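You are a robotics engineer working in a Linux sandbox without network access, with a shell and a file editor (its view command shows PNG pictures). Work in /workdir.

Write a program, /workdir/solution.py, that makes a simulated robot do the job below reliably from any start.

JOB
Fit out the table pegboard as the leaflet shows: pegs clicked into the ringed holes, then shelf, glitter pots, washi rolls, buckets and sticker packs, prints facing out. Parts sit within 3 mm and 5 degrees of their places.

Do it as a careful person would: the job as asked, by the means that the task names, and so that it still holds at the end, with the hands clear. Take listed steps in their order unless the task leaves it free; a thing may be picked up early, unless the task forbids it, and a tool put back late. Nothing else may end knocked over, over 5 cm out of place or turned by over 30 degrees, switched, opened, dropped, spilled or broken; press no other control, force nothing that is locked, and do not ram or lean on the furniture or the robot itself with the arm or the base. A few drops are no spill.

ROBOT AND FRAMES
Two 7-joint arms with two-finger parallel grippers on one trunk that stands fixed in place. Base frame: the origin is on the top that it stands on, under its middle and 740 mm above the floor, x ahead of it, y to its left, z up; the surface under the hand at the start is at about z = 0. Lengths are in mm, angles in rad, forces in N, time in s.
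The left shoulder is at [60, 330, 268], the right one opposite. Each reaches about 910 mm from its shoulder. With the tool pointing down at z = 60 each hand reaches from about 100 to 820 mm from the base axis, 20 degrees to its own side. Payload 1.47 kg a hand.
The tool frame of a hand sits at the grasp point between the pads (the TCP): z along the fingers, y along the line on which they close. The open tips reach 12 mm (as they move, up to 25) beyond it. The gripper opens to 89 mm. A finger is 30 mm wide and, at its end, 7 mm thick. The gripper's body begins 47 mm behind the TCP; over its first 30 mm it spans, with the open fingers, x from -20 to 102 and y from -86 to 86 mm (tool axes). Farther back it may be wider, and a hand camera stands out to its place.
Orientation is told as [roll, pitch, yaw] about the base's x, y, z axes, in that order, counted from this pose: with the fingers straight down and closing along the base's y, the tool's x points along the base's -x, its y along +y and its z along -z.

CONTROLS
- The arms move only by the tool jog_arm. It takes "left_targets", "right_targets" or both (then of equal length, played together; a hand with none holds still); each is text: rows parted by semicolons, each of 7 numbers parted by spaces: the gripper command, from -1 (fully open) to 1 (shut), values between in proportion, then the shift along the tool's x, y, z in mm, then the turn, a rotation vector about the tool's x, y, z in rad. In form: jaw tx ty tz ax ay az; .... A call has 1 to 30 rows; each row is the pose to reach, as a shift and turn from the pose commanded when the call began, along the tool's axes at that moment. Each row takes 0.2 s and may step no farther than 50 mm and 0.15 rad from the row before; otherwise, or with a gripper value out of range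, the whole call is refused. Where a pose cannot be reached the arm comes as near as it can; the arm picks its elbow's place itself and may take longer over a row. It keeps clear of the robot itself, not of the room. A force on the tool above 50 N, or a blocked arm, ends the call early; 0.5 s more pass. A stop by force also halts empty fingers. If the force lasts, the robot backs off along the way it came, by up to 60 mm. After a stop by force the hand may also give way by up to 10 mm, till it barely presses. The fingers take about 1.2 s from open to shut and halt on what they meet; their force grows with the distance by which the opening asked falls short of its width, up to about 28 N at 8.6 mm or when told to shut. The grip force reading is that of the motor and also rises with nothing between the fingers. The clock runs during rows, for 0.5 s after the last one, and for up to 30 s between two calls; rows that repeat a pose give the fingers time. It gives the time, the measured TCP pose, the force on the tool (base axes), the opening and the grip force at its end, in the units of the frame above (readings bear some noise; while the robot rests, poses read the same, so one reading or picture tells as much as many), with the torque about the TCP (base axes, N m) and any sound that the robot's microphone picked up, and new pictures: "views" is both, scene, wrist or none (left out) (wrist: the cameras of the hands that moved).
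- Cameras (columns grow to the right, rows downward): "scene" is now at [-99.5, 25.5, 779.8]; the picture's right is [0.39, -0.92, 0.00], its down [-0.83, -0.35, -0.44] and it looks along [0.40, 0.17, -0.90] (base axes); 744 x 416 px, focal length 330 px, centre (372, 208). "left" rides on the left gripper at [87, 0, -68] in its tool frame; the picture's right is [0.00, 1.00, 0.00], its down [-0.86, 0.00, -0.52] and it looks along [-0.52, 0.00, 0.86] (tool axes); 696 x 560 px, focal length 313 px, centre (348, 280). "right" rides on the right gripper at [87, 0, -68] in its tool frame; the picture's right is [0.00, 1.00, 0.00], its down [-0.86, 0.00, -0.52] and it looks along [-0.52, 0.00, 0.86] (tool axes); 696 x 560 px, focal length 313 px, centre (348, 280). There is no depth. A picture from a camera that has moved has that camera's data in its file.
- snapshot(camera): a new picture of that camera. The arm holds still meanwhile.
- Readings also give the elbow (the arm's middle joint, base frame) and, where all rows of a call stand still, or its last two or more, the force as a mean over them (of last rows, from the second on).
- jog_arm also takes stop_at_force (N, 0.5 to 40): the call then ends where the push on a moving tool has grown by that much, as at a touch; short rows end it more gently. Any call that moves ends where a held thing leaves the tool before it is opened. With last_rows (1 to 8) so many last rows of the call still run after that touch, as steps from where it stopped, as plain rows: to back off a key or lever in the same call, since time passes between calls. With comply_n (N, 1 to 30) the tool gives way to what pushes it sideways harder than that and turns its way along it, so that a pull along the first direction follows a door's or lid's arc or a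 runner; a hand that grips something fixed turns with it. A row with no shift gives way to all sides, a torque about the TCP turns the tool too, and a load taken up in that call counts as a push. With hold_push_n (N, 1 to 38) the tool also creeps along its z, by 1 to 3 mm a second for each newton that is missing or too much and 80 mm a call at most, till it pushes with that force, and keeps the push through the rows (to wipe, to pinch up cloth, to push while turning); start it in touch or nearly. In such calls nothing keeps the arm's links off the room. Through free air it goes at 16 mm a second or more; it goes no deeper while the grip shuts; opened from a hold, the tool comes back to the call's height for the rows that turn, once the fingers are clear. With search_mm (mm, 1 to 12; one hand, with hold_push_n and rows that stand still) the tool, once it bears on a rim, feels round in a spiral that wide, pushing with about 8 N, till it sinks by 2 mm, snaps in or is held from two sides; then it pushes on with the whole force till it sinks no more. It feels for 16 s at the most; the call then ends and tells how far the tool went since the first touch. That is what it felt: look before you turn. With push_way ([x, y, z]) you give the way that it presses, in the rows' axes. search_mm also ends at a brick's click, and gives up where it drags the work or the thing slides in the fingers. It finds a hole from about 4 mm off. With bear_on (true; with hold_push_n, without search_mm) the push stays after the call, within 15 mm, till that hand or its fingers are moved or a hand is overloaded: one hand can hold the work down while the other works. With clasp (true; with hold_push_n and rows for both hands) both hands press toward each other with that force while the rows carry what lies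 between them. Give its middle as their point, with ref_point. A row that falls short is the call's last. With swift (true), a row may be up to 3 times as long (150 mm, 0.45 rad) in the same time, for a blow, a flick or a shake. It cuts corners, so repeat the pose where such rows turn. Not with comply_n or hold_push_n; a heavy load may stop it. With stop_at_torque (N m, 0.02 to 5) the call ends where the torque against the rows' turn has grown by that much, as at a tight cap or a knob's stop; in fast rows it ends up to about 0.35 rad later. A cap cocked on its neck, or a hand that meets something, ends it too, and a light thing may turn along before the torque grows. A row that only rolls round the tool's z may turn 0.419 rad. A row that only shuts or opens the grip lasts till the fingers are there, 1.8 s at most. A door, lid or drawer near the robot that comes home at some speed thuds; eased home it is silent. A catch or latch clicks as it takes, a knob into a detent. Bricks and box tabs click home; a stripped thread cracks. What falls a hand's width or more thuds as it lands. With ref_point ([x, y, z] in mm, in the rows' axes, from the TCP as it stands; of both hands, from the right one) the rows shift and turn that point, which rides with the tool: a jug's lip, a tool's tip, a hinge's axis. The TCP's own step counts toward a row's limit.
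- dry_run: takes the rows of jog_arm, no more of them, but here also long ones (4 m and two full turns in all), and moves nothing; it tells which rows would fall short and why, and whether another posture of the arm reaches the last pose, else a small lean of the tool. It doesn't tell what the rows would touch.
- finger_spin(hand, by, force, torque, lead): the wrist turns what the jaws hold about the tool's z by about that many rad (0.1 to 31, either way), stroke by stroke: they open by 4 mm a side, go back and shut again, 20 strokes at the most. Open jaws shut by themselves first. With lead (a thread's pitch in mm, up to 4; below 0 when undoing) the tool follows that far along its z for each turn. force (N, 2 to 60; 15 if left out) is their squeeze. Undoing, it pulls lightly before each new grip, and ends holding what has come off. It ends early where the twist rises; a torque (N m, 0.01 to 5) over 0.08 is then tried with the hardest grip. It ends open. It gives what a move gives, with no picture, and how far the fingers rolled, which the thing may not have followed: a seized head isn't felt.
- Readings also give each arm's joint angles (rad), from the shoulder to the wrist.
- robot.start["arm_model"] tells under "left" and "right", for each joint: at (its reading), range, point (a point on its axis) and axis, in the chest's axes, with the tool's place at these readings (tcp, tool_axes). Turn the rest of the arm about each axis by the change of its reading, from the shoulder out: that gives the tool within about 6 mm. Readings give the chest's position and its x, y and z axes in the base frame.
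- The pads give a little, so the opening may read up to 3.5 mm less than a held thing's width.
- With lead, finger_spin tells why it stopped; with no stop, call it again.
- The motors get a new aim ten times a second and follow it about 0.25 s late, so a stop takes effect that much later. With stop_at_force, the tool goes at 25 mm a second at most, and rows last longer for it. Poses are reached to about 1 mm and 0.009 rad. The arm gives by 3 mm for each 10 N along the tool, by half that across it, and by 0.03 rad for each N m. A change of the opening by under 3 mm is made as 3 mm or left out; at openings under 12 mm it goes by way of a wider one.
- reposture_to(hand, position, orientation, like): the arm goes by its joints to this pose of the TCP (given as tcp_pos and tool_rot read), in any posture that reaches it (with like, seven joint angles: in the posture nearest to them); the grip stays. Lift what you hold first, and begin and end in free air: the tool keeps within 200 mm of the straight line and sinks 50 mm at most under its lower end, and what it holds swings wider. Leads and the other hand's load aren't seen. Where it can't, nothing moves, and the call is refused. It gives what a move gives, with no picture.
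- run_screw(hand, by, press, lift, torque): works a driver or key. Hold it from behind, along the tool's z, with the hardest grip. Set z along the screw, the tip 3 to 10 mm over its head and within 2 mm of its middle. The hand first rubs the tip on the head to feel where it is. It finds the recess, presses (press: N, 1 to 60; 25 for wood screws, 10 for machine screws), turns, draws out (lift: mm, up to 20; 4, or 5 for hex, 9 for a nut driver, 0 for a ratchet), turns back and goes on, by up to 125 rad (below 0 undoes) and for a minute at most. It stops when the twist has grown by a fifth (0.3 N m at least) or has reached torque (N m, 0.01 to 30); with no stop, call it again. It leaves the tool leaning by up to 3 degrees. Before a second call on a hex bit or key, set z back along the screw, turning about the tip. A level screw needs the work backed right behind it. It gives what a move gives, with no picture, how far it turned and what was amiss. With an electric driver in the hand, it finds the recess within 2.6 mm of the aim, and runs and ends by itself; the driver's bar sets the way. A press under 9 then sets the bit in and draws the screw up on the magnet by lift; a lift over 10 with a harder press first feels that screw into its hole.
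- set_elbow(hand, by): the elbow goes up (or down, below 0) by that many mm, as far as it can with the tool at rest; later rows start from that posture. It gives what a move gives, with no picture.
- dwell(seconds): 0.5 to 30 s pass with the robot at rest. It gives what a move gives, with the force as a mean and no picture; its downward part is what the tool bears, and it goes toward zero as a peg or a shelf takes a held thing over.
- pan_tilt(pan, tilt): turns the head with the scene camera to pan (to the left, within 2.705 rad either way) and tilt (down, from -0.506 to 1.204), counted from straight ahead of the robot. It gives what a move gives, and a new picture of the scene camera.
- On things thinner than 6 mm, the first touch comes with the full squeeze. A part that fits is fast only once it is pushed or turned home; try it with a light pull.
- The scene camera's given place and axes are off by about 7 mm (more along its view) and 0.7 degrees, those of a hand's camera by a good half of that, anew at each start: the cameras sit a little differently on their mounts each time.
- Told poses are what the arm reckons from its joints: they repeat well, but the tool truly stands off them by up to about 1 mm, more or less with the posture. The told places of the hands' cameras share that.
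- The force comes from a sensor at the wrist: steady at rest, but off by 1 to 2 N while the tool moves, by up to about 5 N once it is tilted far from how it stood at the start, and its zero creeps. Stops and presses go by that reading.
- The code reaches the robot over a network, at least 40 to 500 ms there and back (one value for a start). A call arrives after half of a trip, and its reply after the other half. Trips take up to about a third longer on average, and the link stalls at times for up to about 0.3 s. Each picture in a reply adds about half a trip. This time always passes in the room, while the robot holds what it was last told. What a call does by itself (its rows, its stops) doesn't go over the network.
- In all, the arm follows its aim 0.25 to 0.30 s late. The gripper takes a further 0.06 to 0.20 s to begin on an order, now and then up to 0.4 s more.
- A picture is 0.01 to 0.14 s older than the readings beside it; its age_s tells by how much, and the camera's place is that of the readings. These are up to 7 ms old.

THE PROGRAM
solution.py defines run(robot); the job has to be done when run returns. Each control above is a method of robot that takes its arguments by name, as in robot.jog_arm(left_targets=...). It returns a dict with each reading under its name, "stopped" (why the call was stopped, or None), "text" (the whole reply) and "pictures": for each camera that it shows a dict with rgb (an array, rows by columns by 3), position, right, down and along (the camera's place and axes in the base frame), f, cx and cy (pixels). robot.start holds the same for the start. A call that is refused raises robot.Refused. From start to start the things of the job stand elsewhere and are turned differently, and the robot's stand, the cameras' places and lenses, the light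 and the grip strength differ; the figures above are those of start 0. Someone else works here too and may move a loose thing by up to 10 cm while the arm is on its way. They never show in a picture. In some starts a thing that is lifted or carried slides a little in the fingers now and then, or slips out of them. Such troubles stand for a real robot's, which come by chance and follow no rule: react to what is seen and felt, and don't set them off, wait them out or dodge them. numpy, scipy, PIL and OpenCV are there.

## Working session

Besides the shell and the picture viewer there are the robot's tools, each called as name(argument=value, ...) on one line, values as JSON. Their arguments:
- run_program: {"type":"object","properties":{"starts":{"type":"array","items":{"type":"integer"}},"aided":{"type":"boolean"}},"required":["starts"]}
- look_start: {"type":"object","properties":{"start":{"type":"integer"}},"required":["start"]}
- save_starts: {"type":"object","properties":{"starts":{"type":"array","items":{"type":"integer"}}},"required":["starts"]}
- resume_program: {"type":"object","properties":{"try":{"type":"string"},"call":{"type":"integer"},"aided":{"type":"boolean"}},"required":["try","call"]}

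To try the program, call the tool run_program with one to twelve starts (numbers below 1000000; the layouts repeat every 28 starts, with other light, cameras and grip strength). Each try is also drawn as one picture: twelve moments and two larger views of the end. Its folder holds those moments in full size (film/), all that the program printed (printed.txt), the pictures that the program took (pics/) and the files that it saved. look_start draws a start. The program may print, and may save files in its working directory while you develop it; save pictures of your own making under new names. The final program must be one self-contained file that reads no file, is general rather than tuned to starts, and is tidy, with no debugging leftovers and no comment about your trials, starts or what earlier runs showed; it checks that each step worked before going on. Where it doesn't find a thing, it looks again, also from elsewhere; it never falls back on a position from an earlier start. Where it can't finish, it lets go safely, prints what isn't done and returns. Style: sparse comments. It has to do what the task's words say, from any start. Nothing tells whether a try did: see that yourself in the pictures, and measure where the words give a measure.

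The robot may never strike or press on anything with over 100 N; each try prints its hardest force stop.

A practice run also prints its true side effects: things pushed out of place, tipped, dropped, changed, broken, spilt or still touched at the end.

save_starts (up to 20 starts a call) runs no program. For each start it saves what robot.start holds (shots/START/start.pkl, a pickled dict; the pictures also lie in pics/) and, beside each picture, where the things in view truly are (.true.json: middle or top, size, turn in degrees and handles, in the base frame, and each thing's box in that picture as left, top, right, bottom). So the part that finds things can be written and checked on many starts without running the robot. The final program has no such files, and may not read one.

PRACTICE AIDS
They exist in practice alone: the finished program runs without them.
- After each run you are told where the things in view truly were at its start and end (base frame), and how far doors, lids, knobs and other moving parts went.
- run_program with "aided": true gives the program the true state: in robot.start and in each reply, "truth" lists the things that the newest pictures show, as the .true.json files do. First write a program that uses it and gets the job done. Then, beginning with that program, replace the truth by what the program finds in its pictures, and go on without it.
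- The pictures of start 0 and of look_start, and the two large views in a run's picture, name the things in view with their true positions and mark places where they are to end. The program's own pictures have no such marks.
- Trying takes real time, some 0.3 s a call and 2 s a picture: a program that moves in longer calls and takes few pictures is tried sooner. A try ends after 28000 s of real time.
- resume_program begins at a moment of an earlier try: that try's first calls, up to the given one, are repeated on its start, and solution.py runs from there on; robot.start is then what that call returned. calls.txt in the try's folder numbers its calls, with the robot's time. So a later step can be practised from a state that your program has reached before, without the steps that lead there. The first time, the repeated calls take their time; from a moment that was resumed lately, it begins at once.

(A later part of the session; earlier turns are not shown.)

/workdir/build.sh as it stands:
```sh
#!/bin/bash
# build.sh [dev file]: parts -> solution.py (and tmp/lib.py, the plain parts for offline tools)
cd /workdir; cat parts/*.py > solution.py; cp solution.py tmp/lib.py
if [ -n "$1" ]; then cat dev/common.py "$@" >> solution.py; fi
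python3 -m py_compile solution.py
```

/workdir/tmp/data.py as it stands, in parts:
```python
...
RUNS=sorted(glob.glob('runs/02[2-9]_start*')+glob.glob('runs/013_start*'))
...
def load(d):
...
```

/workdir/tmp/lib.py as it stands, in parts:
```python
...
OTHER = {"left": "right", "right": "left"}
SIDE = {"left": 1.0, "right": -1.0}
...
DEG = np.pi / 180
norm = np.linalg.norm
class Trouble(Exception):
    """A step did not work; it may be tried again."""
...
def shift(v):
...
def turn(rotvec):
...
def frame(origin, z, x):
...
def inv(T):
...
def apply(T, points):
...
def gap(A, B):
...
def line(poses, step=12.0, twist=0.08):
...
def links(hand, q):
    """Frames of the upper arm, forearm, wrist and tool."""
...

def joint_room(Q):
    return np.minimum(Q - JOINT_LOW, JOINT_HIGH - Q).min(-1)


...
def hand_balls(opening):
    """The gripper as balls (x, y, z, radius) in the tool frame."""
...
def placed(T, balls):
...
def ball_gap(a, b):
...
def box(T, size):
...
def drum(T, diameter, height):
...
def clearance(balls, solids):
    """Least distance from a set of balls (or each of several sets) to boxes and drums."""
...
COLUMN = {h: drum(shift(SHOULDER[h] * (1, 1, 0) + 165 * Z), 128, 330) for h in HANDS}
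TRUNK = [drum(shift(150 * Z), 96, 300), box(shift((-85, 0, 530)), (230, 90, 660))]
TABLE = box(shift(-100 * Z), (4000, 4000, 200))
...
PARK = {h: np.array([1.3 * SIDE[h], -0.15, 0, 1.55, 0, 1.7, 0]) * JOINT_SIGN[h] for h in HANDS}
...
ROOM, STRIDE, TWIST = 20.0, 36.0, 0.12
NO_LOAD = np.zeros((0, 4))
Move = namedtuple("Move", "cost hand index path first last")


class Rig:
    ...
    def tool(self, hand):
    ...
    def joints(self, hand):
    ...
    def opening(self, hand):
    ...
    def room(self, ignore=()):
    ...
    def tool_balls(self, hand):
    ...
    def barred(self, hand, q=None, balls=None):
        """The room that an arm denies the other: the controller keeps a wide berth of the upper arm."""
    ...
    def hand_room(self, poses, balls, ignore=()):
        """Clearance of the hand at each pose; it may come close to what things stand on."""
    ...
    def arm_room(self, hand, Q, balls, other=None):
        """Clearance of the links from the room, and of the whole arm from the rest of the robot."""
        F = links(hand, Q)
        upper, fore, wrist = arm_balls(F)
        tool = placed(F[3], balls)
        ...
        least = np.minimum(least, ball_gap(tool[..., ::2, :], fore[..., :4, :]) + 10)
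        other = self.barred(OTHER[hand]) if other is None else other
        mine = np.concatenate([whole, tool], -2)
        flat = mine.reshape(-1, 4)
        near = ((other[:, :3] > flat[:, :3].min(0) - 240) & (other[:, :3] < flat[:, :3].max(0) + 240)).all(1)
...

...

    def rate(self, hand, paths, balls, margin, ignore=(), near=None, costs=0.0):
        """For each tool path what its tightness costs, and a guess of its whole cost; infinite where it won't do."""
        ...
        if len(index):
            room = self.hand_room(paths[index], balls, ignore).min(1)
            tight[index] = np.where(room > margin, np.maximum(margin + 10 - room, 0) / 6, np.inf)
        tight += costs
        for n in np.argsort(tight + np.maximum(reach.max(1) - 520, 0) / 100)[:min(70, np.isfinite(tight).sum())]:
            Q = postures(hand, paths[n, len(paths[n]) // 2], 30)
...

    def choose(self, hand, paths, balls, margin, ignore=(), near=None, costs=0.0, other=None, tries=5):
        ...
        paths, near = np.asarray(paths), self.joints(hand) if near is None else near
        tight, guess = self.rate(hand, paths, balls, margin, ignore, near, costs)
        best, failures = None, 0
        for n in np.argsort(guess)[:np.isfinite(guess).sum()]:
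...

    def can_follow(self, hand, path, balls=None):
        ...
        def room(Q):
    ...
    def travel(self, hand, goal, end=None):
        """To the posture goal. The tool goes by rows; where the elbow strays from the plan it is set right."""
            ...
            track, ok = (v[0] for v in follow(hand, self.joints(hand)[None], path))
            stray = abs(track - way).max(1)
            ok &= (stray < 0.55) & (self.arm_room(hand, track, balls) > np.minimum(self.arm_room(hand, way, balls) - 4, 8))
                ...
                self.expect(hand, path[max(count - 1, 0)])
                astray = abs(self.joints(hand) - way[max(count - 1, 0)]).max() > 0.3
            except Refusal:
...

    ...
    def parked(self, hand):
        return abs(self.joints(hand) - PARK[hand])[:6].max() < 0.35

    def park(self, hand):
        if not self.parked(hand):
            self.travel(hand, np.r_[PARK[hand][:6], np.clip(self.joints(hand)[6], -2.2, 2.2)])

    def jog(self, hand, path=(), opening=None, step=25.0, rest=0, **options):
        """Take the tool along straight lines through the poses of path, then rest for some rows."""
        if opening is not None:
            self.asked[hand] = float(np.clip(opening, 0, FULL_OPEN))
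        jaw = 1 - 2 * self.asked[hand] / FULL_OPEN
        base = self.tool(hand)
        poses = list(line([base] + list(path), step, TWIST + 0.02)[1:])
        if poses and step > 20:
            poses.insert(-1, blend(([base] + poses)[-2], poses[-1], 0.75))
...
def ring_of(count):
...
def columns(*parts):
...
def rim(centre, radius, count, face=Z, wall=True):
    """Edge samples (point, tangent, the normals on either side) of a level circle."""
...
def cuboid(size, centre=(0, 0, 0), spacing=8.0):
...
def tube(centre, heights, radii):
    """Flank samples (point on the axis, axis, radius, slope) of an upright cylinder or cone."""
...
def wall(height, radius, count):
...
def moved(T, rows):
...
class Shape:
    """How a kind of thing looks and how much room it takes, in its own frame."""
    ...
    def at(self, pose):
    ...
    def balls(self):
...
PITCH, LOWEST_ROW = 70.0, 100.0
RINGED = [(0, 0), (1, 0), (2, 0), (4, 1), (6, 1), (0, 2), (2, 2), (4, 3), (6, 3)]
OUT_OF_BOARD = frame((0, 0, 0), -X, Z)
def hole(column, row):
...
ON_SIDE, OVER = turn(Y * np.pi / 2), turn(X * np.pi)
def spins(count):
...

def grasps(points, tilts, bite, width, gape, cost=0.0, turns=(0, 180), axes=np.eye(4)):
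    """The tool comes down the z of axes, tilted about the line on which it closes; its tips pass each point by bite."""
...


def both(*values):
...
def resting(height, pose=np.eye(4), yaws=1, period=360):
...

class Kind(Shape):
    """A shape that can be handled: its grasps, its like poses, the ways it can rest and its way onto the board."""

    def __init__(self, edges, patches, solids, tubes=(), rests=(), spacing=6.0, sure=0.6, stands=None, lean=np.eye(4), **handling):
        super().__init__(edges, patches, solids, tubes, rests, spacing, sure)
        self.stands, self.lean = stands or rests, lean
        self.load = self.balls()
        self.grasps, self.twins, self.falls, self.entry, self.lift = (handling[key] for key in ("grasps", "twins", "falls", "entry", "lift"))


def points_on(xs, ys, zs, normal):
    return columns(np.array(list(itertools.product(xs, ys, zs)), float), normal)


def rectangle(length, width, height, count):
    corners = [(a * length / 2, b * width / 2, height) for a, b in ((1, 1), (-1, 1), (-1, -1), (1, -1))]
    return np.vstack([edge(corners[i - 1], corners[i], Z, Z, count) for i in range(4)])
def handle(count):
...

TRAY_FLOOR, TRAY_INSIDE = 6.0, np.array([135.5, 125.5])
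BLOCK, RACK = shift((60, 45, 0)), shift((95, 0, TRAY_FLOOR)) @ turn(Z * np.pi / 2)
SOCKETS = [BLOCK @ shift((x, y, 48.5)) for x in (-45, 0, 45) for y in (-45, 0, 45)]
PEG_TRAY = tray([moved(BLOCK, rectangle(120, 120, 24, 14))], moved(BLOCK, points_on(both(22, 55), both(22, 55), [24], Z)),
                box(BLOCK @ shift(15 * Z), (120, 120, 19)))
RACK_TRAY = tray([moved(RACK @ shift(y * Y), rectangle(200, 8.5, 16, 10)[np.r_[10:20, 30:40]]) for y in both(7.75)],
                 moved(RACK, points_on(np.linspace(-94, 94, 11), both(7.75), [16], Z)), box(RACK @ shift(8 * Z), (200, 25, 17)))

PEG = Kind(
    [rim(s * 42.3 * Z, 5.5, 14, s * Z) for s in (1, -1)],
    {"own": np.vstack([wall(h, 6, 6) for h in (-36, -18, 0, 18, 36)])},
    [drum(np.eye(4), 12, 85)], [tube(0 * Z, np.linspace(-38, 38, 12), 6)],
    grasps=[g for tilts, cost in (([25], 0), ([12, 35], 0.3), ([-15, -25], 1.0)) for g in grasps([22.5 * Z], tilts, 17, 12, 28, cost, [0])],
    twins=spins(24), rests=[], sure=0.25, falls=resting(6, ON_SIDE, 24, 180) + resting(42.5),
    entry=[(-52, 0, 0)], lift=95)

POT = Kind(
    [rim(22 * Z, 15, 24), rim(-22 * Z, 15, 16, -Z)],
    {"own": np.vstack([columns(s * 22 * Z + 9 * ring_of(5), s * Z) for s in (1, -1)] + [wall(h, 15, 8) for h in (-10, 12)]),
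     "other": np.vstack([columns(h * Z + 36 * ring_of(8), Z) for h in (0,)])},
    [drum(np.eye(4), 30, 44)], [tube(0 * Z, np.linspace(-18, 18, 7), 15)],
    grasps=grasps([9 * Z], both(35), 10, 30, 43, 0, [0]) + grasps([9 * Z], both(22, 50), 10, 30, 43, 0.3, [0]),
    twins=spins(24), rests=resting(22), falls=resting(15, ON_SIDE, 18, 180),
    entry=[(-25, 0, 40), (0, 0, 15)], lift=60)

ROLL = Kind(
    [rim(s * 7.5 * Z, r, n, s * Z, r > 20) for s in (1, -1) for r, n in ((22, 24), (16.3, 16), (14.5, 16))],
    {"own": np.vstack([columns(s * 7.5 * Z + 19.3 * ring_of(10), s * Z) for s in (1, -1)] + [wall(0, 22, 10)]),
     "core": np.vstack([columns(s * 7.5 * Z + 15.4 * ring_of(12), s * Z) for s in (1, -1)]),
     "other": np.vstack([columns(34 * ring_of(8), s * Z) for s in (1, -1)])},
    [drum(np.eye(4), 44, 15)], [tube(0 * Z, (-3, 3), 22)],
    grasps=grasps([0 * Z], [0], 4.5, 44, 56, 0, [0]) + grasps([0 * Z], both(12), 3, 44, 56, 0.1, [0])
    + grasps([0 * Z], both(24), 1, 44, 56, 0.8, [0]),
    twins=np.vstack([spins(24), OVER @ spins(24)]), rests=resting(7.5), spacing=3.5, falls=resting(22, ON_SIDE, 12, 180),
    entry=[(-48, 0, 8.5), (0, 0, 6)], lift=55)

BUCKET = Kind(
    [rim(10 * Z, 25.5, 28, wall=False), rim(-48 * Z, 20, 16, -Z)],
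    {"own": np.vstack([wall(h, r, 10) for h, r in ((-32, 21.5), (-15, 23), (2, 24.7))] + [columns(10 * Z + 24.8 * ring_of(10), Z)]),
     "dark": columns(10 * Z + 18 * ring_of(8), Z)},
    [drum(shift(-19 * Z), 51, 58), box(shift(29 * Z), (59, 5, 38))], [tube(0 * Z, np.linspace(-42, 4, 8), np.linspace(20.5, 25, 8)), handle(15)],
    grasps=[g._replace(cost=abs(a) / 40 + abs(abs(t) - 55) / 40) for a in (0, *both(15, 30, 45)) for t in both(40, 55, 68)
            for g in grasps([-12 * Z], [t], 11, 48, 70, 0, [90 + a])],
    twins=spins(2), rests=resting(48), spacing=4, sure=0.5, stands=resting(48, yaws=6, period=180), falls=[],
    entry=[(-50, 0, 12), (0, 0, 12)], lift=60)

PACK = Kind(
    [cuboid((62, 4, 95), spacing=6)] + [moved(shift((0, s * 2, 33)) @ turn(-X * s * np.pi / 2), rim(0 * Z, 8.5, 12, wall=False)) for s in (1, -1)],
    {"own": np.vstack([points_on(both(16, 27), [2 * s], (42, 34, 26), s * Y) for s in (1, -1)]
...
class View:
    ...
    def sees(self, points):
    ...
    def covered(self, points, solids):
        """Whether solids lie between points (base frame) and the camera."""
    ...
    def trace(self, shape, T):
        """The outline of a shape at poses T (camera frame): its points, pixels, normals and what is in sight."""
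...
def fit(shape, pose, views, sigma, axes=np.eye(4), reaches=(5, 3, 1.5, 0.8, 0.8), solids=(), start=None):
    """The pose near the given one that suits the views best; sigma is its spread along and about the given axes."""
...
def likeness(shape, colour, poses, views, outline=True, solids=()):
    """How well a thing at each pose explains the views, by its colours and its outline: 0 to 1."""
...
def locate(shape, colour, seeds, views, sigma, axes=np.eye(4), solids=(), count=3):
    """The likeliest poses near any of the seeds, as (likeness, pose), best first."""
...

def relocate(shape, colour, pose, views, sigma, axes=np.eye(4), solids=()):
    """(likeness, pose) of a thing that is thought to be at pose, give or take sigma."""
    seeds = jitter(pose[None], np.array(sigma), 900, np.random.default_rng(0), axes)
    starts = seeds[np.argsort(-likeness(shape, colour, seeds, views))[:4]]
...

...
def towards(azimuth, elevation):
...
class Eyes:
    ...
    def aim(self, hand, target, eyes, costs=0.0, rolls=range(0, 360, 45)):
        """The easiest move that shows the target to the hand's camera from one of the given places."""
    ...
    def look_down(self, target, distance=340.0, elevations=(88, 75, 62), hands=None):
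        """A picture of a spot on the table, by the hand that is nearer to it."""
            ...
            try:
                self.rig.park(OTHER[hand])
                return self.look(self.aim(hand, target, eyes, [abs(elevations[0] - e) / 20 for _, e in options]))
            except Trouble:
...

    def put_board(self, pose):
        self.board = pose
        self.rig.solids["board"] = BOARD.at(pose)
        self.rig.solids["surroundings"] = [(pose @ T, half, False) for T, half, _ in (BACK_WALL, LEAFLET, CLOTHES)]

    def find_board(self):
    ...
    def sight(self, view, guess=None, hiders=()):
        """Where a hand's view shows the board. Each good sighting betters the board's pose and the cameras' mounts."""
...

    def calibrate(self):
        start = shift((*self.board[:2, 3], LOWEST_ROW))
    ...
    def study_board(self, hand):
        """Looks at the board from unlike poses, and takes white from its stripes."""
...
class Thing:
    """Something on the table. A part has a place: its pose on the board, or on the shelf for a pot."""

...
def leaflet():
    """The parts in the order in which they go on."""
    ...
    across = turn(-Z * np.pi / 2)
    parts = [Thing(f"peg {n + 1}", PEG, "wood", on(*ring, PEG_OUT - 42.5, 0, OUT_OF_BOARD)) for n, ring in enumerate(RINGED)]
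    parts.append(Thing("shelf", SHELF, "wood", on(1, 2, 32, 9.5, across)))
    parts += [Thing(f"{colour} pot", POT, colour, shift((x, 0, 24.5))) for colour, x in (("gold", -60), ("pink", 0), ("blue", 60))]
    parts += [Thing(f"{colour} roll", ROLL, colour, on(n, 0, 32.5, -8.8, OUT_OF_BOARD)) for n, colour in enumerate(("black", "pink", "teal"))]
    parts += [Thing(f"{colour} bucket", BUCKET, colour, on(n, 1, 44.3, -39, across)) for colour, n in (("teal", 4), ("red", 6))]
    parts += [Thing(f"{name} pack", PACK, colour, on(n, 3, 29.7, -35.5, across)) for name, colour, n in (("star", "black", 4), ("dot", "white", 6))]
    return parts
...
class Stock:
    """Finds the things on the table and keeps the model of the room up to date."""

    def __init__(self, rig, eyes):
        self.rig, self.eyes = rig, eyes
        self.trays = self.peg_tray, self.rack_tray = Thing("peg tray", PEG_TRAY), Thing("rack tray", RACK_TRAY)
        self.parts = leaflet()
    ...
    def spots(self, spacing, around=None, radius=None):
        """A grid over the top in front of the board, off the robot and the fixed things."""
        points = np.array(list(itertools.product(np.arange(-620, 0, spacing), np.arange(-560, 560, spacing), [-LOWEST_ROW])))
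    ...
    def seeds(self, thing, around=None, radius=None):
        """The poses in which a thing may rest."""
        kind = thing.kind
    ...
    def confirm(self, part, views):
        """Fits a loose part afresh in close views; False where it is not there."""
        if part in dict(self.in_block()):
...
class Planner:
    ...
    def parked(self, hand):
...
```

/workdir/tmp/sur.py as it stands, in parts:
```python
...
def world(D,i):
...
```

```bash
cd /workdir && cat > tmp/ih.py <<'E'
from sur import *
import collections
R=collections.defaultdict(list); kinds=sys.argv[1].split(','); K={t.name:t for t in leaflet()}
SIG=np.array([4,0.3,4,0.01,0.12,0.01])
for d in [r for r in RUNS if '023' in r or '022' in r]:
    D=load(d)
    for i,s in enumerate(D['shots']):
        for m in s.get('marks',[]):
            if m['what']!='measure' or not any(k in m['name'] for k in kinds): continue
            rig,eyes,S=world(D,i); v=D['view'](i); p=K[m['name']]; tool=rig.tool(s['camera'])
            if norm(tool[:3,3]-m['prior'][:3,3])>80: continue
            L,pose=relocate(p.kind,p.colour,m['prior'],[v],SIG,tool)
            near=fit(p.kind,m['prior'],[v],SIG/8,tool,(1.5,1,0.8)); L0=likeness(p.kind,p.colour,near[None],[v])[0]
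            ts=[t for t in s['truth'] if norm(np.array(t['centre'])-pose[:3,3])<25 and t['name'].split()[-1] in m['name']]
            e=lambda T:(T[:3,3]-ts[0]['centre'])@tool[:3,:3] if ts else np.full(3,np.nan)
            dd,da=gap(pose,m['prior']); kn=m['name'].split()[-1] if p.kind is not PEG else 'peg'
            R[kn].append((L,L0,dd,da/DEG,*e(pose),*e(m['prior'])))
            if dd>2.5 or da>3*DEG or norm(e(pose))>2.6: print(d[-10:],i,m['name'],f'L{L:.2f} L0 {L0:.2f} moved {dd:.1f} {da/DEG:.0f}d err',e(pose).round(1),'nominal err',e(m['prior']).round(1))
for k,a in R.items():
    a=np.array(a); print(k,len(a),'L',np.percentile(a[:,0],[0,10,50]),'moved',np.percentile(a[:,2],[50,75]),np.percentile(a[:,3],[50,75]),'bias',np.nanmedian(a[:,4:7],0),'sd',np.nanstd(a[:,4:7],0),'nominal',np.nanmedian(a[:,7:],0))
E
export OMP_NUM_THREADS=1; python3 tmp/ih.py peg > tmp/o1 & python3 tmp/ih.py pot,roll,bucket,pack,shelf; wait; cat tmp/o1
```

```text
022_start2 45 pink pot L0.68 L0 0.59 moved 7.0 6d err [ 4.8  0.3 -5. ] nominal err [-0.   0.2  0.2]
022_start2 48 blue pot L0.83 L0 0.60 moved 4.5 16d err [-1.   0.6 -4.3] nominal err [0.2 0.5 0. ]
022_start2 54 pink roll L0.71 L0 0.64 moved 2.6 0d err [ 1.7  0.1 -2. ] nominal err [0.3 0.1 0.3]
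23_start30 60 blue pot L0.60 L0 0.66 moved 2.8 4d err [-0.   0.3 -1.1] nominal err [ 2.8  0.3 -1.6]
23_start33 55 teal roll L0.75 L0 0.73 moved 0.6 5d err [ 1.8 -0.8 -1.4] nominal err [ 1.9 -0.6 -0.8]
23_start33 62 dot pack L0.40 L0 0.38 moved 1.9 1d err [ 1.2 -0.4 -2.5] nominal err [ 1.5 -0.2 -0.5]
23_start37 48 shelf L0.45 L0 0.35 moved 2.9 0d err [-1.2 -0.2  1.8] nominal err [ 0.9 -0.2 -0.2]
23_start37 52 gold pot L0.62 L0 0.56 moved 2.3 0d err [-1.7  0.5  2.3] nominal err [0.3 0.5 1.1]
23_start38 45 shelf L0.47 L0 0.42 moved 3.0 0d err [-1.9 -0.2  0.9] nominal err [ 0.5 -0.2 -1. ]
23_start38 49 gold pot L0.72 L0 0.63 moved 1.5 4d err [-1.7 -0.9 -0.2] nominal err [-0.2 -0.8 -0.5]
23_start38 53 pink pot L0.69 L0 0.60 moved 6.5 6d err [ 3.8 -1.4 -3.3] nominal err [-0.8 -1.2  1.3]
23_start38 57 blue pot L0.76 L0 0.59 moved 3.5 13d err [-0.3 -1.4 -2.3] nominal err [ 0.3 -1.2  1.2]
23_start39 50 shelf L0.52 L0 0.49 moved 1.3 3d err [ 1.5 -0.9  2.2] nominal err [ 0.6 -0.9  1.2]
23_start39 54 gold pot L0.71 L0 0.61 moved 5.6 3d err [-1.4 -0.6  0.1] nominal err [-4.2 -0.6  4.9]
23_start39 81 dot pack L0.50 L0 0.44 moved 5.0 14d err [ 4.7 -0.   2.6] nominal err [ 0.7 -0.2 -0.4]
23_start44 51 shelf L0.56 L0 0.49 moved 3.6 3d err [1.6 1.1 1.1] nominal err [ 0.5  1.3 -2.4]
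23_start46 54 teal roll L0.68 L0 0.24 moved 4.4 2d err [0.4 0.6 0.8] nominal err [4.6 0.4 2.1]
23_start46 61 dot pack L0.43 L0 0.38 moved 2.5 0d err [-2.7  0.3 -1.7] nominal err [-1.   0.2  0. ]
shelf 9 L [0.3  0.42 0.56] moved [1.77 2.93] [0.55 1.76] bias [ 0.05 -0.23  0.88] sd [1.17 0.65 1.08] nominal [ 0.48 -0.3  -0.59]
pot 17 L [0.58 0.61 0.71] moved [1.85 3.5 ] [1.48 3.79] bias [-0.74  0.24 -0.24] sd [1.85 0.64 1.95] nominal [ 0.19  0.24 -0.03]
roll 23 L [0.51 0.66 0.72] moved [0.74 1.42] [0.63 1.2 ] bias [ 0.05 -0.02 -0.15] sd [0.72 0.48 1.03] nominal [ 0.13  0.04 -0.05]
pack 6 L [0.4  0.41 0.48] moved [1.9  2.35] [1.39 1.78] bias [-0.12  0.06 -0.5 ] sd [2.33 0.24 1.94] nominal [ 0.08  0.12 -0.17]
022_start0 12 peg 1 L0.70 L0 0.37 moved 4.1 8d err [ 2.  -0.4  5. ] nominal err [ 1.4 -0.3  0.9]
022_start0 15 peg 2 L0.68 L0 0.37 moved 2.9 6d err [-2.1 -0.6 -1.8] nominal err [ 0.5 -0.5 -0.3]
022_start0 25 peg 7 L0.48 L0 0.13 moved 3.4 4d err [nan nan nan] nominal err [nan nan nan]
022_start0 28 peg 8 L0.43 L0 0.33 moved 2.0 3d err [nan nan nan] nominal err [nan nan nan]
022_start8 18 peg 3 L0.55 L0 0.42 moved 2.6 2d err [ 3.2 -0.2  1.4] nominal err [ 1.3 -0.1 -0.3]
022_start8 21 peg 4 L0.58 L0 0.45 moved 4.3 6d err [0.3 0.1 4.3] nominal err [1.1 0.1 0.1]
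022_start8 28 peg 7 L0.61 L0 0.46 moved 3.9 6d err [nan nan nan] nominal err [nan nan nan]
23_start30 13 peg 1 L0.54 L0 0.44 moved 7.2 14d err [4.4 0.1 5.9] nominal err [ 1.3  0.  -0.5]
23_start30 17 peg 2 L0.64 L0 0.56 moved 2.3 3d err [-0.3  0.4  2.2] nominal err [ 0.2  0.3 -0.1]
23_start30 37 peg 7 L0.63 L0 0.56 moved 3.0 2d err [nan nan nan] nominal err [nan nan nan]
23_start33 39 peg 9 L0.64 L0 0.44 moved 6.4 3d err [nan nan nan] nominal err [nan nan nan]
23_start38 15 peg 3 L0.67 L0 0.50 moved 1.8 4d err [ 1.2  0.4 -0.8] nominal err [ 2.5  0.6 -2.1]
23_start39 15 peg 1 L0.63 L0 0.44 moved 4.2 2d err [ 0.9 -0.1 -1.5] nominal err [-2.1 -0.1 -4.5]
23_start43 21 peg 1 L0.62 L0 0.48 moved 4.9 1d err [0.7 0.6 1.6] nominal err [3.1 0.6 5.8]
23_start43 25 peg 2 L0.55 L0 0.37 moved 1.9 7d err [0.5 0.7 7.1] nominal err [2.1 0.7 6. ]
23_start43 29 peg 3 L0.57 L0 0.33 moved 3.2 4d err [1.7 0.4 3.7] nominal err [4.7 0.7 4.9]
23_start43 33 peg 4 L0.53 L0 0.39 moved 4.8 0d err [nan nan nan] nominal err [nan nan nan]
23_start43 37 peg 5 L0.58 L0 0.33 moved 6.0 0d err [0.  0.2 0.2] nominal err [3.2 0.5 5.3]
23_start43 41 peg 6 L0.57 L0 0.38 moved 2.6 9d err [0.7 0.1 7.1] nominal err [3.1 0.1 6. ]
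23_start43 45 peg 7 L0.63 L0 0.39 moved 4.9 2d err [nan nan nan] nominal err [nan nan nan]
23_start43 49 peg 8 L0.58 L0 0.39 moved 4.1 1d err [nan nan nan] nominal err [nan nan nan]
23_start43 53 peg 9 L0.64 L0 0.43 moved 5.1 1d err [nan nan nan] nominal err [nan nan nan]
23_start44 29 peg 5 L0.70 L0 0.60 moved 3.6 1d err [-1.7 -1.   1.9] nominal err [ 0.9 -0.8 -0.6]
peg 86 L [0.43 0.57 0.64] moved [1.19 2.  ] [1.1  1.65] bias [-0.73  0.07  0.36] sd [1.33 0.43 1.89] nominal [-0.19  0.1   0.18]
```

```bash
cd /workdir
python3 - <<'E'
p='/workdir/parts/45_kinds.py'; s=open(p).read()
a=s.index('class Kind(Shape)'); b=s.index('def points_on')
s=s[:a]+'''class Kind(Shape):
    """A shape that can be handled: its grasps, its like poses, the ways it can rest and its way onto the board."""

    def __init__(self, edges, patches, solids, tubes=(), rests=(), spacing=6.0, sure=0.6, stands=None, lean=np.eye(4), **handling):
        super().__init__(edges, patches, solids, tubes, rests, spacing, sure)
        self.stands, self.lean = stands or rests, lean
        self.load = self.balls()
        self.grasps, self.twins, self.falls, self.entry, self.lift = (handling[key] for key in ("grasps", "twins", "falls", "entry", "lift"))

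    def aligned(self, pose, to):
        """Of the poses in which the thing looks the same, the one that is turned least from to."""
        pose = max(pose @ self.twins, key=lambda T: np.trace(T[:3, :3].T @ to[:3, :3]))
        return frame(pose[:3, 3], pose[:3, 2], to[:3, 0]) if self.twins is ROUND else pose


'''+s[b:]
s=s.replace('''def grasps(points,''','''ROUND = np.vstack([spins(24), OVER @ spins(24)])


def grasps(points,''')
a=s.index('PEG = Kind(')
s=s[:a]+'''PEG = Kind(
    [rim(s * 42.3 * Z, 5.5, 14, s * Z) for s in (1, -1)],
    {"own": np.vstack([wall(h, 6, 6) for h in (-36, -18, 0, 18, 36)])},
    [drum(np.eye(4), 12, 85)], [tube(0 * Z, np.linspace(-38, 38, 12), 6)],
    grasps=[g for tilts, cost in (([25], 0), ([12, 35], 0.3), ([-15, -25], 1.0)) for g in grasps([22.5 * Z], tilts, 17, 12, 28, cost, [0])]
    + grasps([12 * Z], [-66], -1.5, 12, 28, 3, [0]) + grasps([12 * Z], [-78], 1.5, 12, 28, 3, [0]),
    twins=ROUND, rests=[], spacing=5, sure=0.6, falls=resting(6, ON_SIDE, 24, 180) + resting(42.5),
    entry=[(-52, 0, 0)], lift=95)
PRESSES = [g for tilt in (0, *both(12, 22)) for g in grasps([42.5 * Z], [tilt], 0, 0, 0, abs(tilt) / 15, [0])]

POT = Kind(
    [rim(s * 22 * Z, 15, 22, s * Z) for s in (1, -1)],
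    {"own": np.vstack([columns(s * 22 * Z + 9 * ring_of(5), s * Z) for s in (1, -1)] + [wall(h, 15, 8) for h in (-11, 11)]),
     "other": np.vstack([columns(36 * ring_of(8), s * Z) for s in (1, -1)])},
    [drum(np.eye(4), 30, 44)], [tube(0 * Z, np.linspace(-18, 18, 7), 15)],
    grasps=grasps([9 * Z], both(35), 10, 30, 43, 0, [0]) + grasps([9 * Z], both(22, 50), 10, 30, 43, 0.3, [0])
    + grasps([8 * Z], both(62), 6, 30, 43, 2, [0]),
    twins=ROUND, rests=resting(22), falls=resting(15, ON_SIDE, 18, 180),
    entry=[(-25, 0, 40), (0, 0, 12)], lift=60)

ROLL = Kind(
    [rim(s * 7.5 * Z, r, n, s * Z, r > 20) for s in (1, -1) for r, n in ((22, 24), (16.3, 16), (14.5, 16))],
    {"own": np.vstack([columns(s * 7.5 * Z + 19.3 * ring_of(10), s * Z) for s in (1, -1)] + [wall(0, 22, 10)]),
     "core": np.vstack([columns(s * 7.5 * Z + 15.4 * ring_of(12), s * Z) for s in (1, -1)]),
     "other": np.vstack([columns(34 * ring_of(8), s * Z) for s in (1, -1)])},
    [drum(np.eye(4), 44, 15)], [tube(0 * Z, (-3, 3), 22)],
    grasps=[g for tilts, bite, cost in (([0], 4.5, 0), (both(12), 3, 0.1), (both(24), 0.5, 0.8), ([-55], 8, 3))
            for g in grasps([0 * Z], tilts, bite, 44, 56, cost, [0])],
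    twins=ROUND, rests=resting(7.5), spacing=3.5, falls=resting(22, ON_SIDE, 12, 180),
    entry=[(-54, 0, 8.5), (0, 0, 6)], lift=55)

BUCKET = Kind(
    [rim(10 * Z, 25.5, 28, wall=False), rim(-48 * Z, 20, 16, -Z)],
    {"own": np.vstack([wall(h, r, 10) for h, r in ((-32, 21.5), (-15, 23), (2, 24.7))] + [columns(10 * Z + 24.8 * ring_of(10), Z)]),
     "dark": columns(10 * Z + 18 * ring_of(8), Z)},
    [drum(shift(-19 * Z), 51, 58), box(shift(29 * Z), (59, 5, 38))], [tube(0 * Z, np.linspace(-42, 4, 8), np.linspace(20.5, 25, 8)), handle(15)],
    grasps=[g for a in (0, *both(15, 30, 45, 67), 90) for t in both(*((45, 56, 68) if abs(a) < 50 else (68,)))
            for g in grasps([-(2 + 15 / np.sin(abs(t) * DEG)) * Z], [t], 11, 49.5, 70, abs(a) / 40 + abs(abs(t) - 56) / 40, [90 + a])],
    twins=spins(2), rests=resting(48), spacing=4, sure=0.55, stands=resting(48, yaws=6, period=180),
    falls=resting(24.4, turn(Y * 84.5 * DEG) @ turn(Z * np.pi / 2), 24),
    entry=[(-50, 0, 14), (0, 0, 12)], lift=60)

PACK = Kind(
    [cuboid((62, 4, 95), spacing=6)] + [moved(shift((0, s * 2, 33)) @ turn(-X * s * np.pi / 2), rim(0 * Z, 8.5, 12, wall=False)) for s in (1, -1)],
    {"own": np.vstack([points_on(both(16, 27), [2 * s], (42, 34, 26), s * Y) for s in (1, -1)]
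                      + [points_on(both(28.5), [2 * s], (10, -10), s * Y) for s in (1, -1)]),
     "vivid": points_on((0, *both(18.6)), [-2], (2.6, -16), -Y)},
    [box(np.eye(4), (62, 4, 95))],
    grasps=[g for tilts, bite, cost in (([0], 7, 0), (both(12), 5, 0.3), (both(22), 3, 0.8))
            for g in grasps([(x, 0, 39.5) for x in both(27)], tilts, bite, 4, 16, cost)]
    + [g for s in (1, -1) for g in grasps([-8 * Z], [0], 1.4, 62, 74, 3, both(90), turn(X * s * np.pi / 2))],
    twins=spins(1), rests=[], sure=0.55, falls=[T for s in (1, -1) for T in resting(2, turn(X * s * np.pi / 2), 30)],
    lean=shift(41.5 * Z) @ turn(X * 12.5 * DEG) @ shift(-41.5 * Z), entry=[(-58, 0, 2.5), (0, 0, 2.5)], lift=45)

SHELF = Kind(
    [cuboid((190, 54, 15), (0, 0, 4))] + [rim((x, 0, 11.5), 16, 20, wall=False) for x in (-60, 0, 60)],
    {"own": np.vstack([points_on(both(30, 86), (-19, 0, 19), [11.5], Z), points_on((-60, 0, 60), both(22), [11.5], Z),
                       points_on(both(0, 30, 60), (-19, 0, 19), [-3.5], -Z)] + [points_on(both(20, 55, 85), [27 * s], [4], s * Y) for s in (1, -1)]),
     "other": np.vstack([points_on(xs, ys, [4], s * Z) for xs, ys in ((both(0, 70), both(44)), (both(112), both(12))) for s in (1, -1)])},
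    [box(shift(4 * Z), (190, 54, 15))] + [box(shift((x, 0, -7.5)), (10, 54, 8)) for x in both(83)],
    grasps=grasps([(x, 0, 4) for x in both(42)], [0, *both(18, 34)], 4.5, 54, 70)
    + grasps([(x, 0, 4) for x in both(42)], [0, *both(12)], 3, 54, 70, 2, axes=OVER)
    + [g._replace(cost=abs(t) / 50 + abs(x) / 60) for x in (0, *both(30)) for t in (0, *both(18, 36, 52))
       for g in grasps([(x, 16, 4)], [t], 11, 15, 34, axes=turn(-X * np.pi / 2))],
    twins=spins(2), rests=resting(11.5, yaws=18, period=180), spacing=10, sure=0.67, stands=resting(11.5, yaws=6, period=180),
    falls=resting(11.5, OVER, 18, 180) + resting(27, turn(X * np.pi / 2), 36),
    entry=[(-60, 0, 18), (0, 0, 12)], lift=60)


'''
open(p,'w').write(s)

p='/workdir/parts/30_rig.py'; s=open(p).read()
s=s.replace('''    def rate(self, hand, paths, balls, margin, ignore=(), near=None, costs=0.0):''','''    def rate(self, hand, paths, balls, margin, ignore=(), near=None, costs=0.0, other=None):''')
s=s.replace('''            room = self.hand_room(paths[index], balls, ignore).min(1)
''','''            room = self.hand_room(paths[index], balls, ignore).min(1)
            if other is not None:
                room[ball_gap(placed(paths[index, 0], HAND_BULK), other) < 0] = -1
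''')
s=s.replace("tight, guess = self.rate(hand, paths, balls, margin, ignore, near, costs)\n        best, failures","other = self.barred(OTHER[hand]) if other is None else other\n        tight, guess = self.rate(hand, paths, balls, margin, ignore, near, costs, other)\n        best, failures")
s=s.replace("NO_LOAD = np.zeros((0, 4))\n","NO_LOAD = np.zeros((0, 4))\nHAND_BULK = np.array([[0, 0, -10, 25], [0, 0, -90, 55], [92, 0, -78, 30], [0, 0, -170, 60], [0, 0, -247, 70]], float)\n")
s=s.replace("stray = abs(track - way).max(1)","stray = unlike(hand, track, way)")
s=s.replace("astray = abs(self.joints(hand) - way[max(count - 1, 0)]).max() > 0.3","astray = unlike(hand, self.joints(hand), way[max(count - 1, 0)]) > 0.3")
s=s.replace("return abs(self.joints(hand) - PARK[hand])[:6].max() < 0.35","return unlike(hand, self.joints(hand), PARK[hand]) < 0.35")
s=s.replace('''        if not self.parked(hand):
            self.travel(hand, np.r_[PARK[hand][:6], np.clip(self.joints(hand)[6], -2.2, 2.2)])
''','''        if not self.parked(hand):
            self.travel(hand, np.r_[PARK[hand][:6], np.clip(self.joints(hand)[6], -2.2, 2.2)])

    def make_way(self, hand):
        """Parks the other arm, and this one first if it blocks that."""
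        try:
            self.park(OTHER[hand])
        except Trouble:
            self.park(hand)
            self.park(OTHER[hand])
''')
open(p,'w').write(s)
p='/workdir/parts/20_arm.py'; s=open(p).read()
s=s.replace('''def joint_room(Q):''','''def unlike(hand, a, b):
    """About the angle by which two postures differ; joints that stand in line may make up for each other."""
    return norm((links(hand, a) - links(hand, b))[:3, ..., :3, :3], axis=(-1, -2)).max(0) / np.sqrt(2)


def joint_room(Q):''')
open(p,'w').write(s)

p='/workdir/parts/60_eyes.py'; s=open(p).read()
s=s.replace("self.rig.park(OTHER[hand])\n                return self.look","self.rig.make_way(hand)\n                return self.look")
s=s.replace('''    def put_board(self''','''    def look_beside(self, hand):
        """A second picture from a short way to the side, for depth."""
        rig, tool = self.rig, self.rig.tool(hand)
        sides = sorted((1, -1), key=lambda s: s * tool[0, 1])
        for side, (aside, up) in itertools.product(sides, ((80, 0), (80, 35), (55, 0), (55, 50))):
            T = shift(up * Z) @ tool @ shift(side * aside * Y)
            if rig.hand_room(line([tool, T])[2:], rig.tool_balls(hand)).min() > 10 and rig.can_follow(hand, [T]):
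                rig.jog(hand, [T])
                view = self.view(hand)
                rig.jog(hand, [tool])
                return view
        return None

    def look_across(self, hand, points, hiders):
        """A picture, by the other hand, of points that lie at this hand's fingers."""
        rig, target = self.rig, points.mean(0)
        ways = np.array([towards(a, e) for a in range(116, 245, 16) for e in (12, 26, 40, 54, 68)])
        rays = columns((points[:, None] + ways[:, None, None] * np.r_[8:60:7, 60:230:20][:, None]).reshape(-1, 3), 0)
        rays = rays.reshape(len(ways), len(points), -1, 4)
        body = rig.body(hand, balls=hand_balls(rig.opening(hand)))
        hidden = np.array([np.minimum(ball_gap(some, body) - 3, clearance(some, hiders)) < 0 for some in rays]).mean(1)
        costs = 5 * hidden + 5 * np.maximum(0.65 - abs(ways @ rig.tool(hand)[:3, 1]), 0)
        options = [(way, cost, d) for way, cost in zip(ways, costs) if cost < costs.min() + 3 for d in (230, 320, 430)]
        try:
            return self.look(self.aim(OTHER[hand], target, [target + way * d for way, _, d in options], [c + d / 120 for _, c, d in options]))
        except Trouble:
            return None

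    def put_board(self''')
s=s.replace('''    def calibrate(self):''','''    def anchor(self, view, hiders):
        """Sets a view right by the board that it shows; returns what takes true poses to those that its arm tells."""
        board = self.sight(view, hiders=hiders)
        error = np.eye(4) if board is None else board @ inv(self.board)
        view.pose = inv(error) @ view.pose
        return error

    def calibrate(self):''')
open(p,'w').write(s)

p='/workdir/parts/50_sight.py'; s=open(p).read()
s=s.replace('''def relocate(shape, colour, pose, views, sigma, axes=np.eye(4), solids=()):''','''def relocate(shape, colour, pose, views, sigma, axes=np.eye(4), solids=(), count=900):''')
s=s.replace("np.array(sigma), 900, np.random","np.array(sigma), count, np.random")
open(p,'w').write(s)
E
cat > parts/70_stock.py <<'E'



# ---------------------------------------------------------------- what lies where

class Thing:
    """Something on the table. A part has a place: its pose on the board, or on the shelf for a pot."""

    def __init__(self, name, kind, colour=None, place=None, needs=()):
        self.name, self.kind, self.colour, self.place, self.needs = name, kind, colour, place, needs
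        self.pose = self.last_seen = self.socket = None
        self.fallen = self.hung = self.done = False


def leaflet():
    """The parts, step by step."""
    def on(column, row, out, up, pose):
        return shift(hole(column, row) + (-out, 0, up)) @ pose

    across = turn(-Z * np.pi / 2)
    pegs = {ring: Thing(f"peg {n + 1}", PEG, "wood", on(*ring, PEG_OUT - 42.5, 0, OUT_OF_BOARD)) for n, ring in enumerate(RINGED)}
    shelf = Thing("shelf", SHELF, "wood", on(1, 2, 32, 9.5, across), [pegs[0, 2], pegs[2, 2]])
    pots = [Thing(f"{colour} pot", POT, colour, shift((x, 0, 24.5)), [shelf]) for colour, x in (("gold", -60), ("pink", 0), ("blue", 60))]
    rolls = [Thing(f"{colour} roll", ROLL, colour, on(n, 0, 32.5, -8.8, OUT_OF_BOARD), [pegs[n, 0]])
             for n, colour in enumerate(("black", "pink", "teal"))]
    buckets = [Thing(f"{colour} bucket", BUCKET, colour, on(n, 1, 44.3, -39, across), [pegs[n, 1]]) for colour, n in (("teal", 4), ("red", 6))]
    packs = [Thing(f"{name} pack", PACK, colour, on(n, 3, 29.7, -35.5, across), [pegs[n, 3]])
             for name, colour, n in (("star", "black", 4), ("dot", "white", 6))]
    return [*pegs.values(), shelf, *pots, *rolls, *buckets, *packs]


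PEG_OUT, BLOCK_SURE = 66.6, 0.5
RESTING = np.array([4, 4, 0.3, 0.006, 0.006, 0.1])
LEANING = np.array([4, 4, 2.5, 0.04, 0.04, 0.1])
FALLEN = np.array([4, 4, 3, 0.08, 0.08, 0.1])


class Stock:
    """Finds the things on the table and keeps the model of the room up to date."""

    def __init__(self, rig, eyes):
        self.rig, self.eyes = rig, eyes
        self.trays = self.peg_tray, self.rack_tray = Thing("peg tray", PEG_TRAY), Thing("rack tray", RACK_TRAY)
        self.parts = leaflet()
        self.shelf = self.of(SHELF)[0]
        for peg, socket in zip(self.of(PEG), SOCKETS):
            peg.socket = socket

    def of(self, kind):
        return [part for part in self.parts if part.kind is kind]

    def in_block(self):
        return [part for part in self.parts if part.socket is not None]

    def goal(self, part):
        return (self.shelf.pose if part.kind is POT else self.eyes.board) @ part.place

    def note(self, thing, pose):
        """Records where a thing is; None for one that is in the hand or lost."""
        thing.pose = pose
        thing.last_seen = thing.last_seen if pose is None else pose[:3, 3]
        self.rig.solids[thing.name] = [] if pose is None else thing.kind.at(pose)
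        self.rig.solids["floors"] = [TABLE] + [box(t.pose, (*TRAY_INSIDE * 2, TRAY_FLOOR * 2)) for t in self.trays if t.pose is not None]
        if thing is self.peg_tray:
            for peg in self.in_block():
                self.note(peg, None if pose is None else pose @ peg.socket)

    def floor(self, points):
        height = np.zeros(len(points))
        for tray in self.trays:
            if tray.pose is not None:
                height[(abs(apply(inv(tray.pose), points)[:, :2]) < TRAY_INSIDE).all(1)] = TRAY_FLOOR
        if self.peg_tray.pose is not None:
            height[(abs(apply(inv(self.peg_tray.pose @ BLOCK), points)[:, :2]) < 60).all(1)] = BLOCK_TOP
        return height

    def hiders(self, *things):
        return self.rig.room(("floors", "surroundings", "unknown", "board", *(thing.name for thing in (*things, *self.trays))))

    def spots(self, spacing, around=None, radius=None):
        """A grid over the top in front of the board, off the robot and the fixed things."""
        points = np.array(list(itertools.product(np.arange(-660, 0, spacing), np.arange(-640, 640, spacing), [-LOWEST_ROW])))
        points = apply(self.eyes.board, points)
        keep = points[:, 0] > -60
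        if around is not None:
            keep &= norm(points[:, :2] - around[:2], axis=1) < radius
        fixed = TRUNK[:1] + list(COLUMN.values()) + self.rig.solids["surroundings"]
        return points[keep & (clearance(columns(points + 20 * Z, 0)[:, None], fixed) > 0)]

    def seeds(self, thing, around=None, radius=None):
        """The poses in which a thing may rest."""
        kind, special = thing.kind, []
        if kind is PACK and self.rack_tray.pose is not None:
            leans = [turn(Z * yaw) @ turn(-X * 7 * DEG) @ shift(47.5 * Z) for yaw in (0, np.pi)]
            special = [self.rack_tray.pose @ RACK @ shift((x, y, 0)) @ T for x in range(-80, 81, 4) for y in (-3, 0, 3) for T in leans]
        if kind is PEG and self.peg_tray.pose is not None:
            special = [self.peg_tray.pose @ socket for socket in SOCKETS]
        rests = np.reshape(kind.rests + (kind.falls if thing.fallen else []), (-1, 4, 4))
        points = self.spots(kind.spacing, around, radius)
        if thing not in self.trays:
            points[:, 2] = self.floor(points)
            points = points[clearance(columns(points + 14 * Z, 0)[:, None], self.hiders(thing)) > 0]
        poses = np.tile(rests, (len(points), 1, 1))
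        poses[:, :3, 3] += np.repeat(points, len(rests), 0)
        return np.vstack([poses, np.reshape(special, (-1, 4, 4))])

    @staticmethod
    def spread(thing):
        return FALLEN if thing.fallen else LEANING if thing.kind in (SHELF, PACK) else RESTING

    def find(self, thing, views, around=None, radius=None):
        """Looks for a thing in the views; notes it and says so where it is found."""
        kind, hiders, spread, seeds = thing.kind, self.hiders(thing), self.spread(thing), self.seeds(thing, around, radius)
        for likely, pose in locate(kind, thing.colour, seeds, views, spread, solids=hiders) if len(seeds) and views else []:
            if kind is BUCKET:
                turned = pose @ spins(72)[:36]
                pose = turned[likeness(kind, thing.colour, turned, views).argmax()]
                likely, pose = relocate(kind, thing.colour, pose, views, spread / 2, solids=hiders)
            thing.likely = likely
            if likely > kind.sure and (thing in self.trays or clearance(placed(pose, kind.load * (1, 1, 1, 0)), hiders) > 0):
                self.note(thing, pose)
                return True
        return False

    def missing(self):
        things = [*self.trays, self.shelf, *self.of(ROLL), *self.of(BUCKET), *self.of(POT), *self.of(PACK)]
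        return [thing for thing in things if thing.pose is None]

    def sweep(self, things, views, looks):
        """Looks over more and more of the table till the things are found."""
        unseen = self.spots(50)
        for look in range(looks + 1):
            things = [thing for thing in things if not self.find(thing, views)]
            if not things or look == looks:
                break
            shown = sum(view.sees(unseen) / np.maximum(norm(unseen - view.pose[:3, 3], axis=1) / 400, 1) ** 4 for view in views)
            need = np.exp(-2 * shown - (norm(apply(inv(self.eyes.board), unseen)[:, :2] + (300, 0), axis=1) / 520) ** 4)
            target = unseen[(np.exp(-(norm(unseen[:, None] - unseen, axis=2) / 110) ** 2) @ need).argmax()]
            view = self.eyes.look_down(target, elevations=(70, 55, 88))
            views = views + [view] if view else views
            unseen = unseen if view else unseen[norm(unseen - target, axis=1) > 120]

    def survey(self):
        rig, eyes = self.rig, self.eyes
        eyes.find_board()
        rig.solids["unknown"] = [box(shift((400, 0, 0)), (900, 3000, 230))]
        views = []
        for hand in ("right", "left"):
            rig.make_way(hand)
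            eyes.study_board(hand)
            for out in (190, 400):
                target = apply(eyes.board, (-out, 260 * SIDE[hand], 15 - LOWEST_ROW))
                views += filter(None, [eyes.look_down(target, hands=[hand])])
        for view in views:
            view.pose = view.told @ eyes.mount[view.camera]
        self.sweep(self.missing(), views, 5)
        del rig.solids["unknown"]

    def seek(self, thing):
        """Looks for a lost thing, first near where it was and then all over; checks on the rest in the same views."""
        thing = thing if thing.socket is None else self.peg_tray
        self.note(thing, None)
        views = []
        if thing.last_seen is not None:
            spots = self.spots(20)
            spots = spots[spots[:, 0] < self.eyes.board[0, 3] - 70]
            around = spots[norm(spots - thing.last_seen, axis=1).argmin()]
            for elevations, radius in (((88, 75, 62), 0), ((55, 45, 65), 170), ((42, 55, 70), 330)):
                views += filter(None, [self.eyes.look_down(around, 300, elevations)])
                if radius and self.find(thing, views, around, radius):
                    break
                thing.fallen |= radius > 0 and thing not in self.trays
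        for other in self.strayed(views):
            if not self.find(other, views, other.pose[:3, 3], 170):
                self.note(other, None)
        if thing.pose is None:
            self.sweep([thing], views, 6)
        if thing.pose is None:
            raise Trouble("it is not to be found")
        if thing.kind is PEG and self.peg_tray.pose is not None:
            thing.socket = next((s for s in SOCKETS if norm((self.peg_tray.pose @ s - thing.pose)[:3, 3]) < 6), None)

    def strayed(self, views):
        """The loose things that the views should show well, but do not."""
        things = []
        for part in self.parts:
            if part.pose is not None and not part.hung and part.kind not in (PEG, PACK):
                points, hiders = apply(part.pose, part.kind.load[:, :3]), self.hiders(part)
                good = [view for view in views if norm(view.pose[:3, 3] - part.pose[:3, 3]) < 380
                        and (view.sees(points) & ~view.covered(points, hiders)).mean() > 0.8]
                if good and relocate(part.kind, part.colour, part.pose, good, self.spread(part), solids=hiders)[0] < 0.4:
                    things.append(part)
        return things

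    def confirm_block(self, views):
        sockets = [inv(BLOCK) @ peg.socket for peg in self.in_block()]
        whole = Shape([rectangle(120, 120, BLOCK_TOP, 14)] + [moved(T, PEG.edges[:14]) for T in sockets],
                      {"wood": np.vstack([moved(T, PEG.patches["own"][6:]) for T in sockets])},
                      tubes=[np.c_[apply(T, PEG.tubes[3:, :3]), PEG.tubes[3:, 3:]] for T in sockets])
        likely, pose = relocate(whole, None, self.peg_tray.pose @ BLOCK, views, (2.5, 2.5, 0.4, 0.004, 0.004, 0.02),
                                solids=self.hiders(*self.in_block()))
        self.peg_tray.likely = likely
        if likely > BLOCK_SURE:
            self.note(self.peg_tray, pose @ inv(BLOCK))
        return likely > BLOCK_SURE

    def confirm(self, part, views):
        """Fits a loose part afresh in close views; False where it is not there."""
        if part.socket is not None:
            return self.confirm_block(views)
        likely, pose = relocate(part.kind, part.colour, part.pose, views, self.spread(part) * 0.6, solids=self.hiders(part))
        part.likely = likely
        if likely > part.kind.sure - 0.1:
            self.note(part, pose)
        return likely > part.kind.sure - 0.1
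E
sed -i 's/^TRAY_FLOOR, TRAY_INSIDE = 6.0, np.array(\[135.5, 125.5\])/TRAY_FLOOR, BLOCK_TOP, TRAY_INSIDE = 6.0, 24.0, np.array([135.5, 125.5])/; s/rectangle(120, 120, 24, 14))\], moved(BLOCK, points_on(both(22, 55), both(22, 55), \[24\], Z))/rectangle(120, 120, BLOCK_TOP, 14))], moved(BLOCK, points_on(both(22, 55), both(22, 55), [BLOCK_TOP], Z))/' parts/45_kinds.py; grep -n BLOCK_TOP parts/45_kinds.py | cut -c1-80
```

```text
66:TRAY_FLOOR, BLOCK_TOP, TRAY_INSIDE = 6.0, 24.0, np.array([135.5, 125.5])
69:PEG_TRAY = tray([moved(BLOCK, rectangle(120, 120, BLOCK_TOP, 14))], moved(BLO
```

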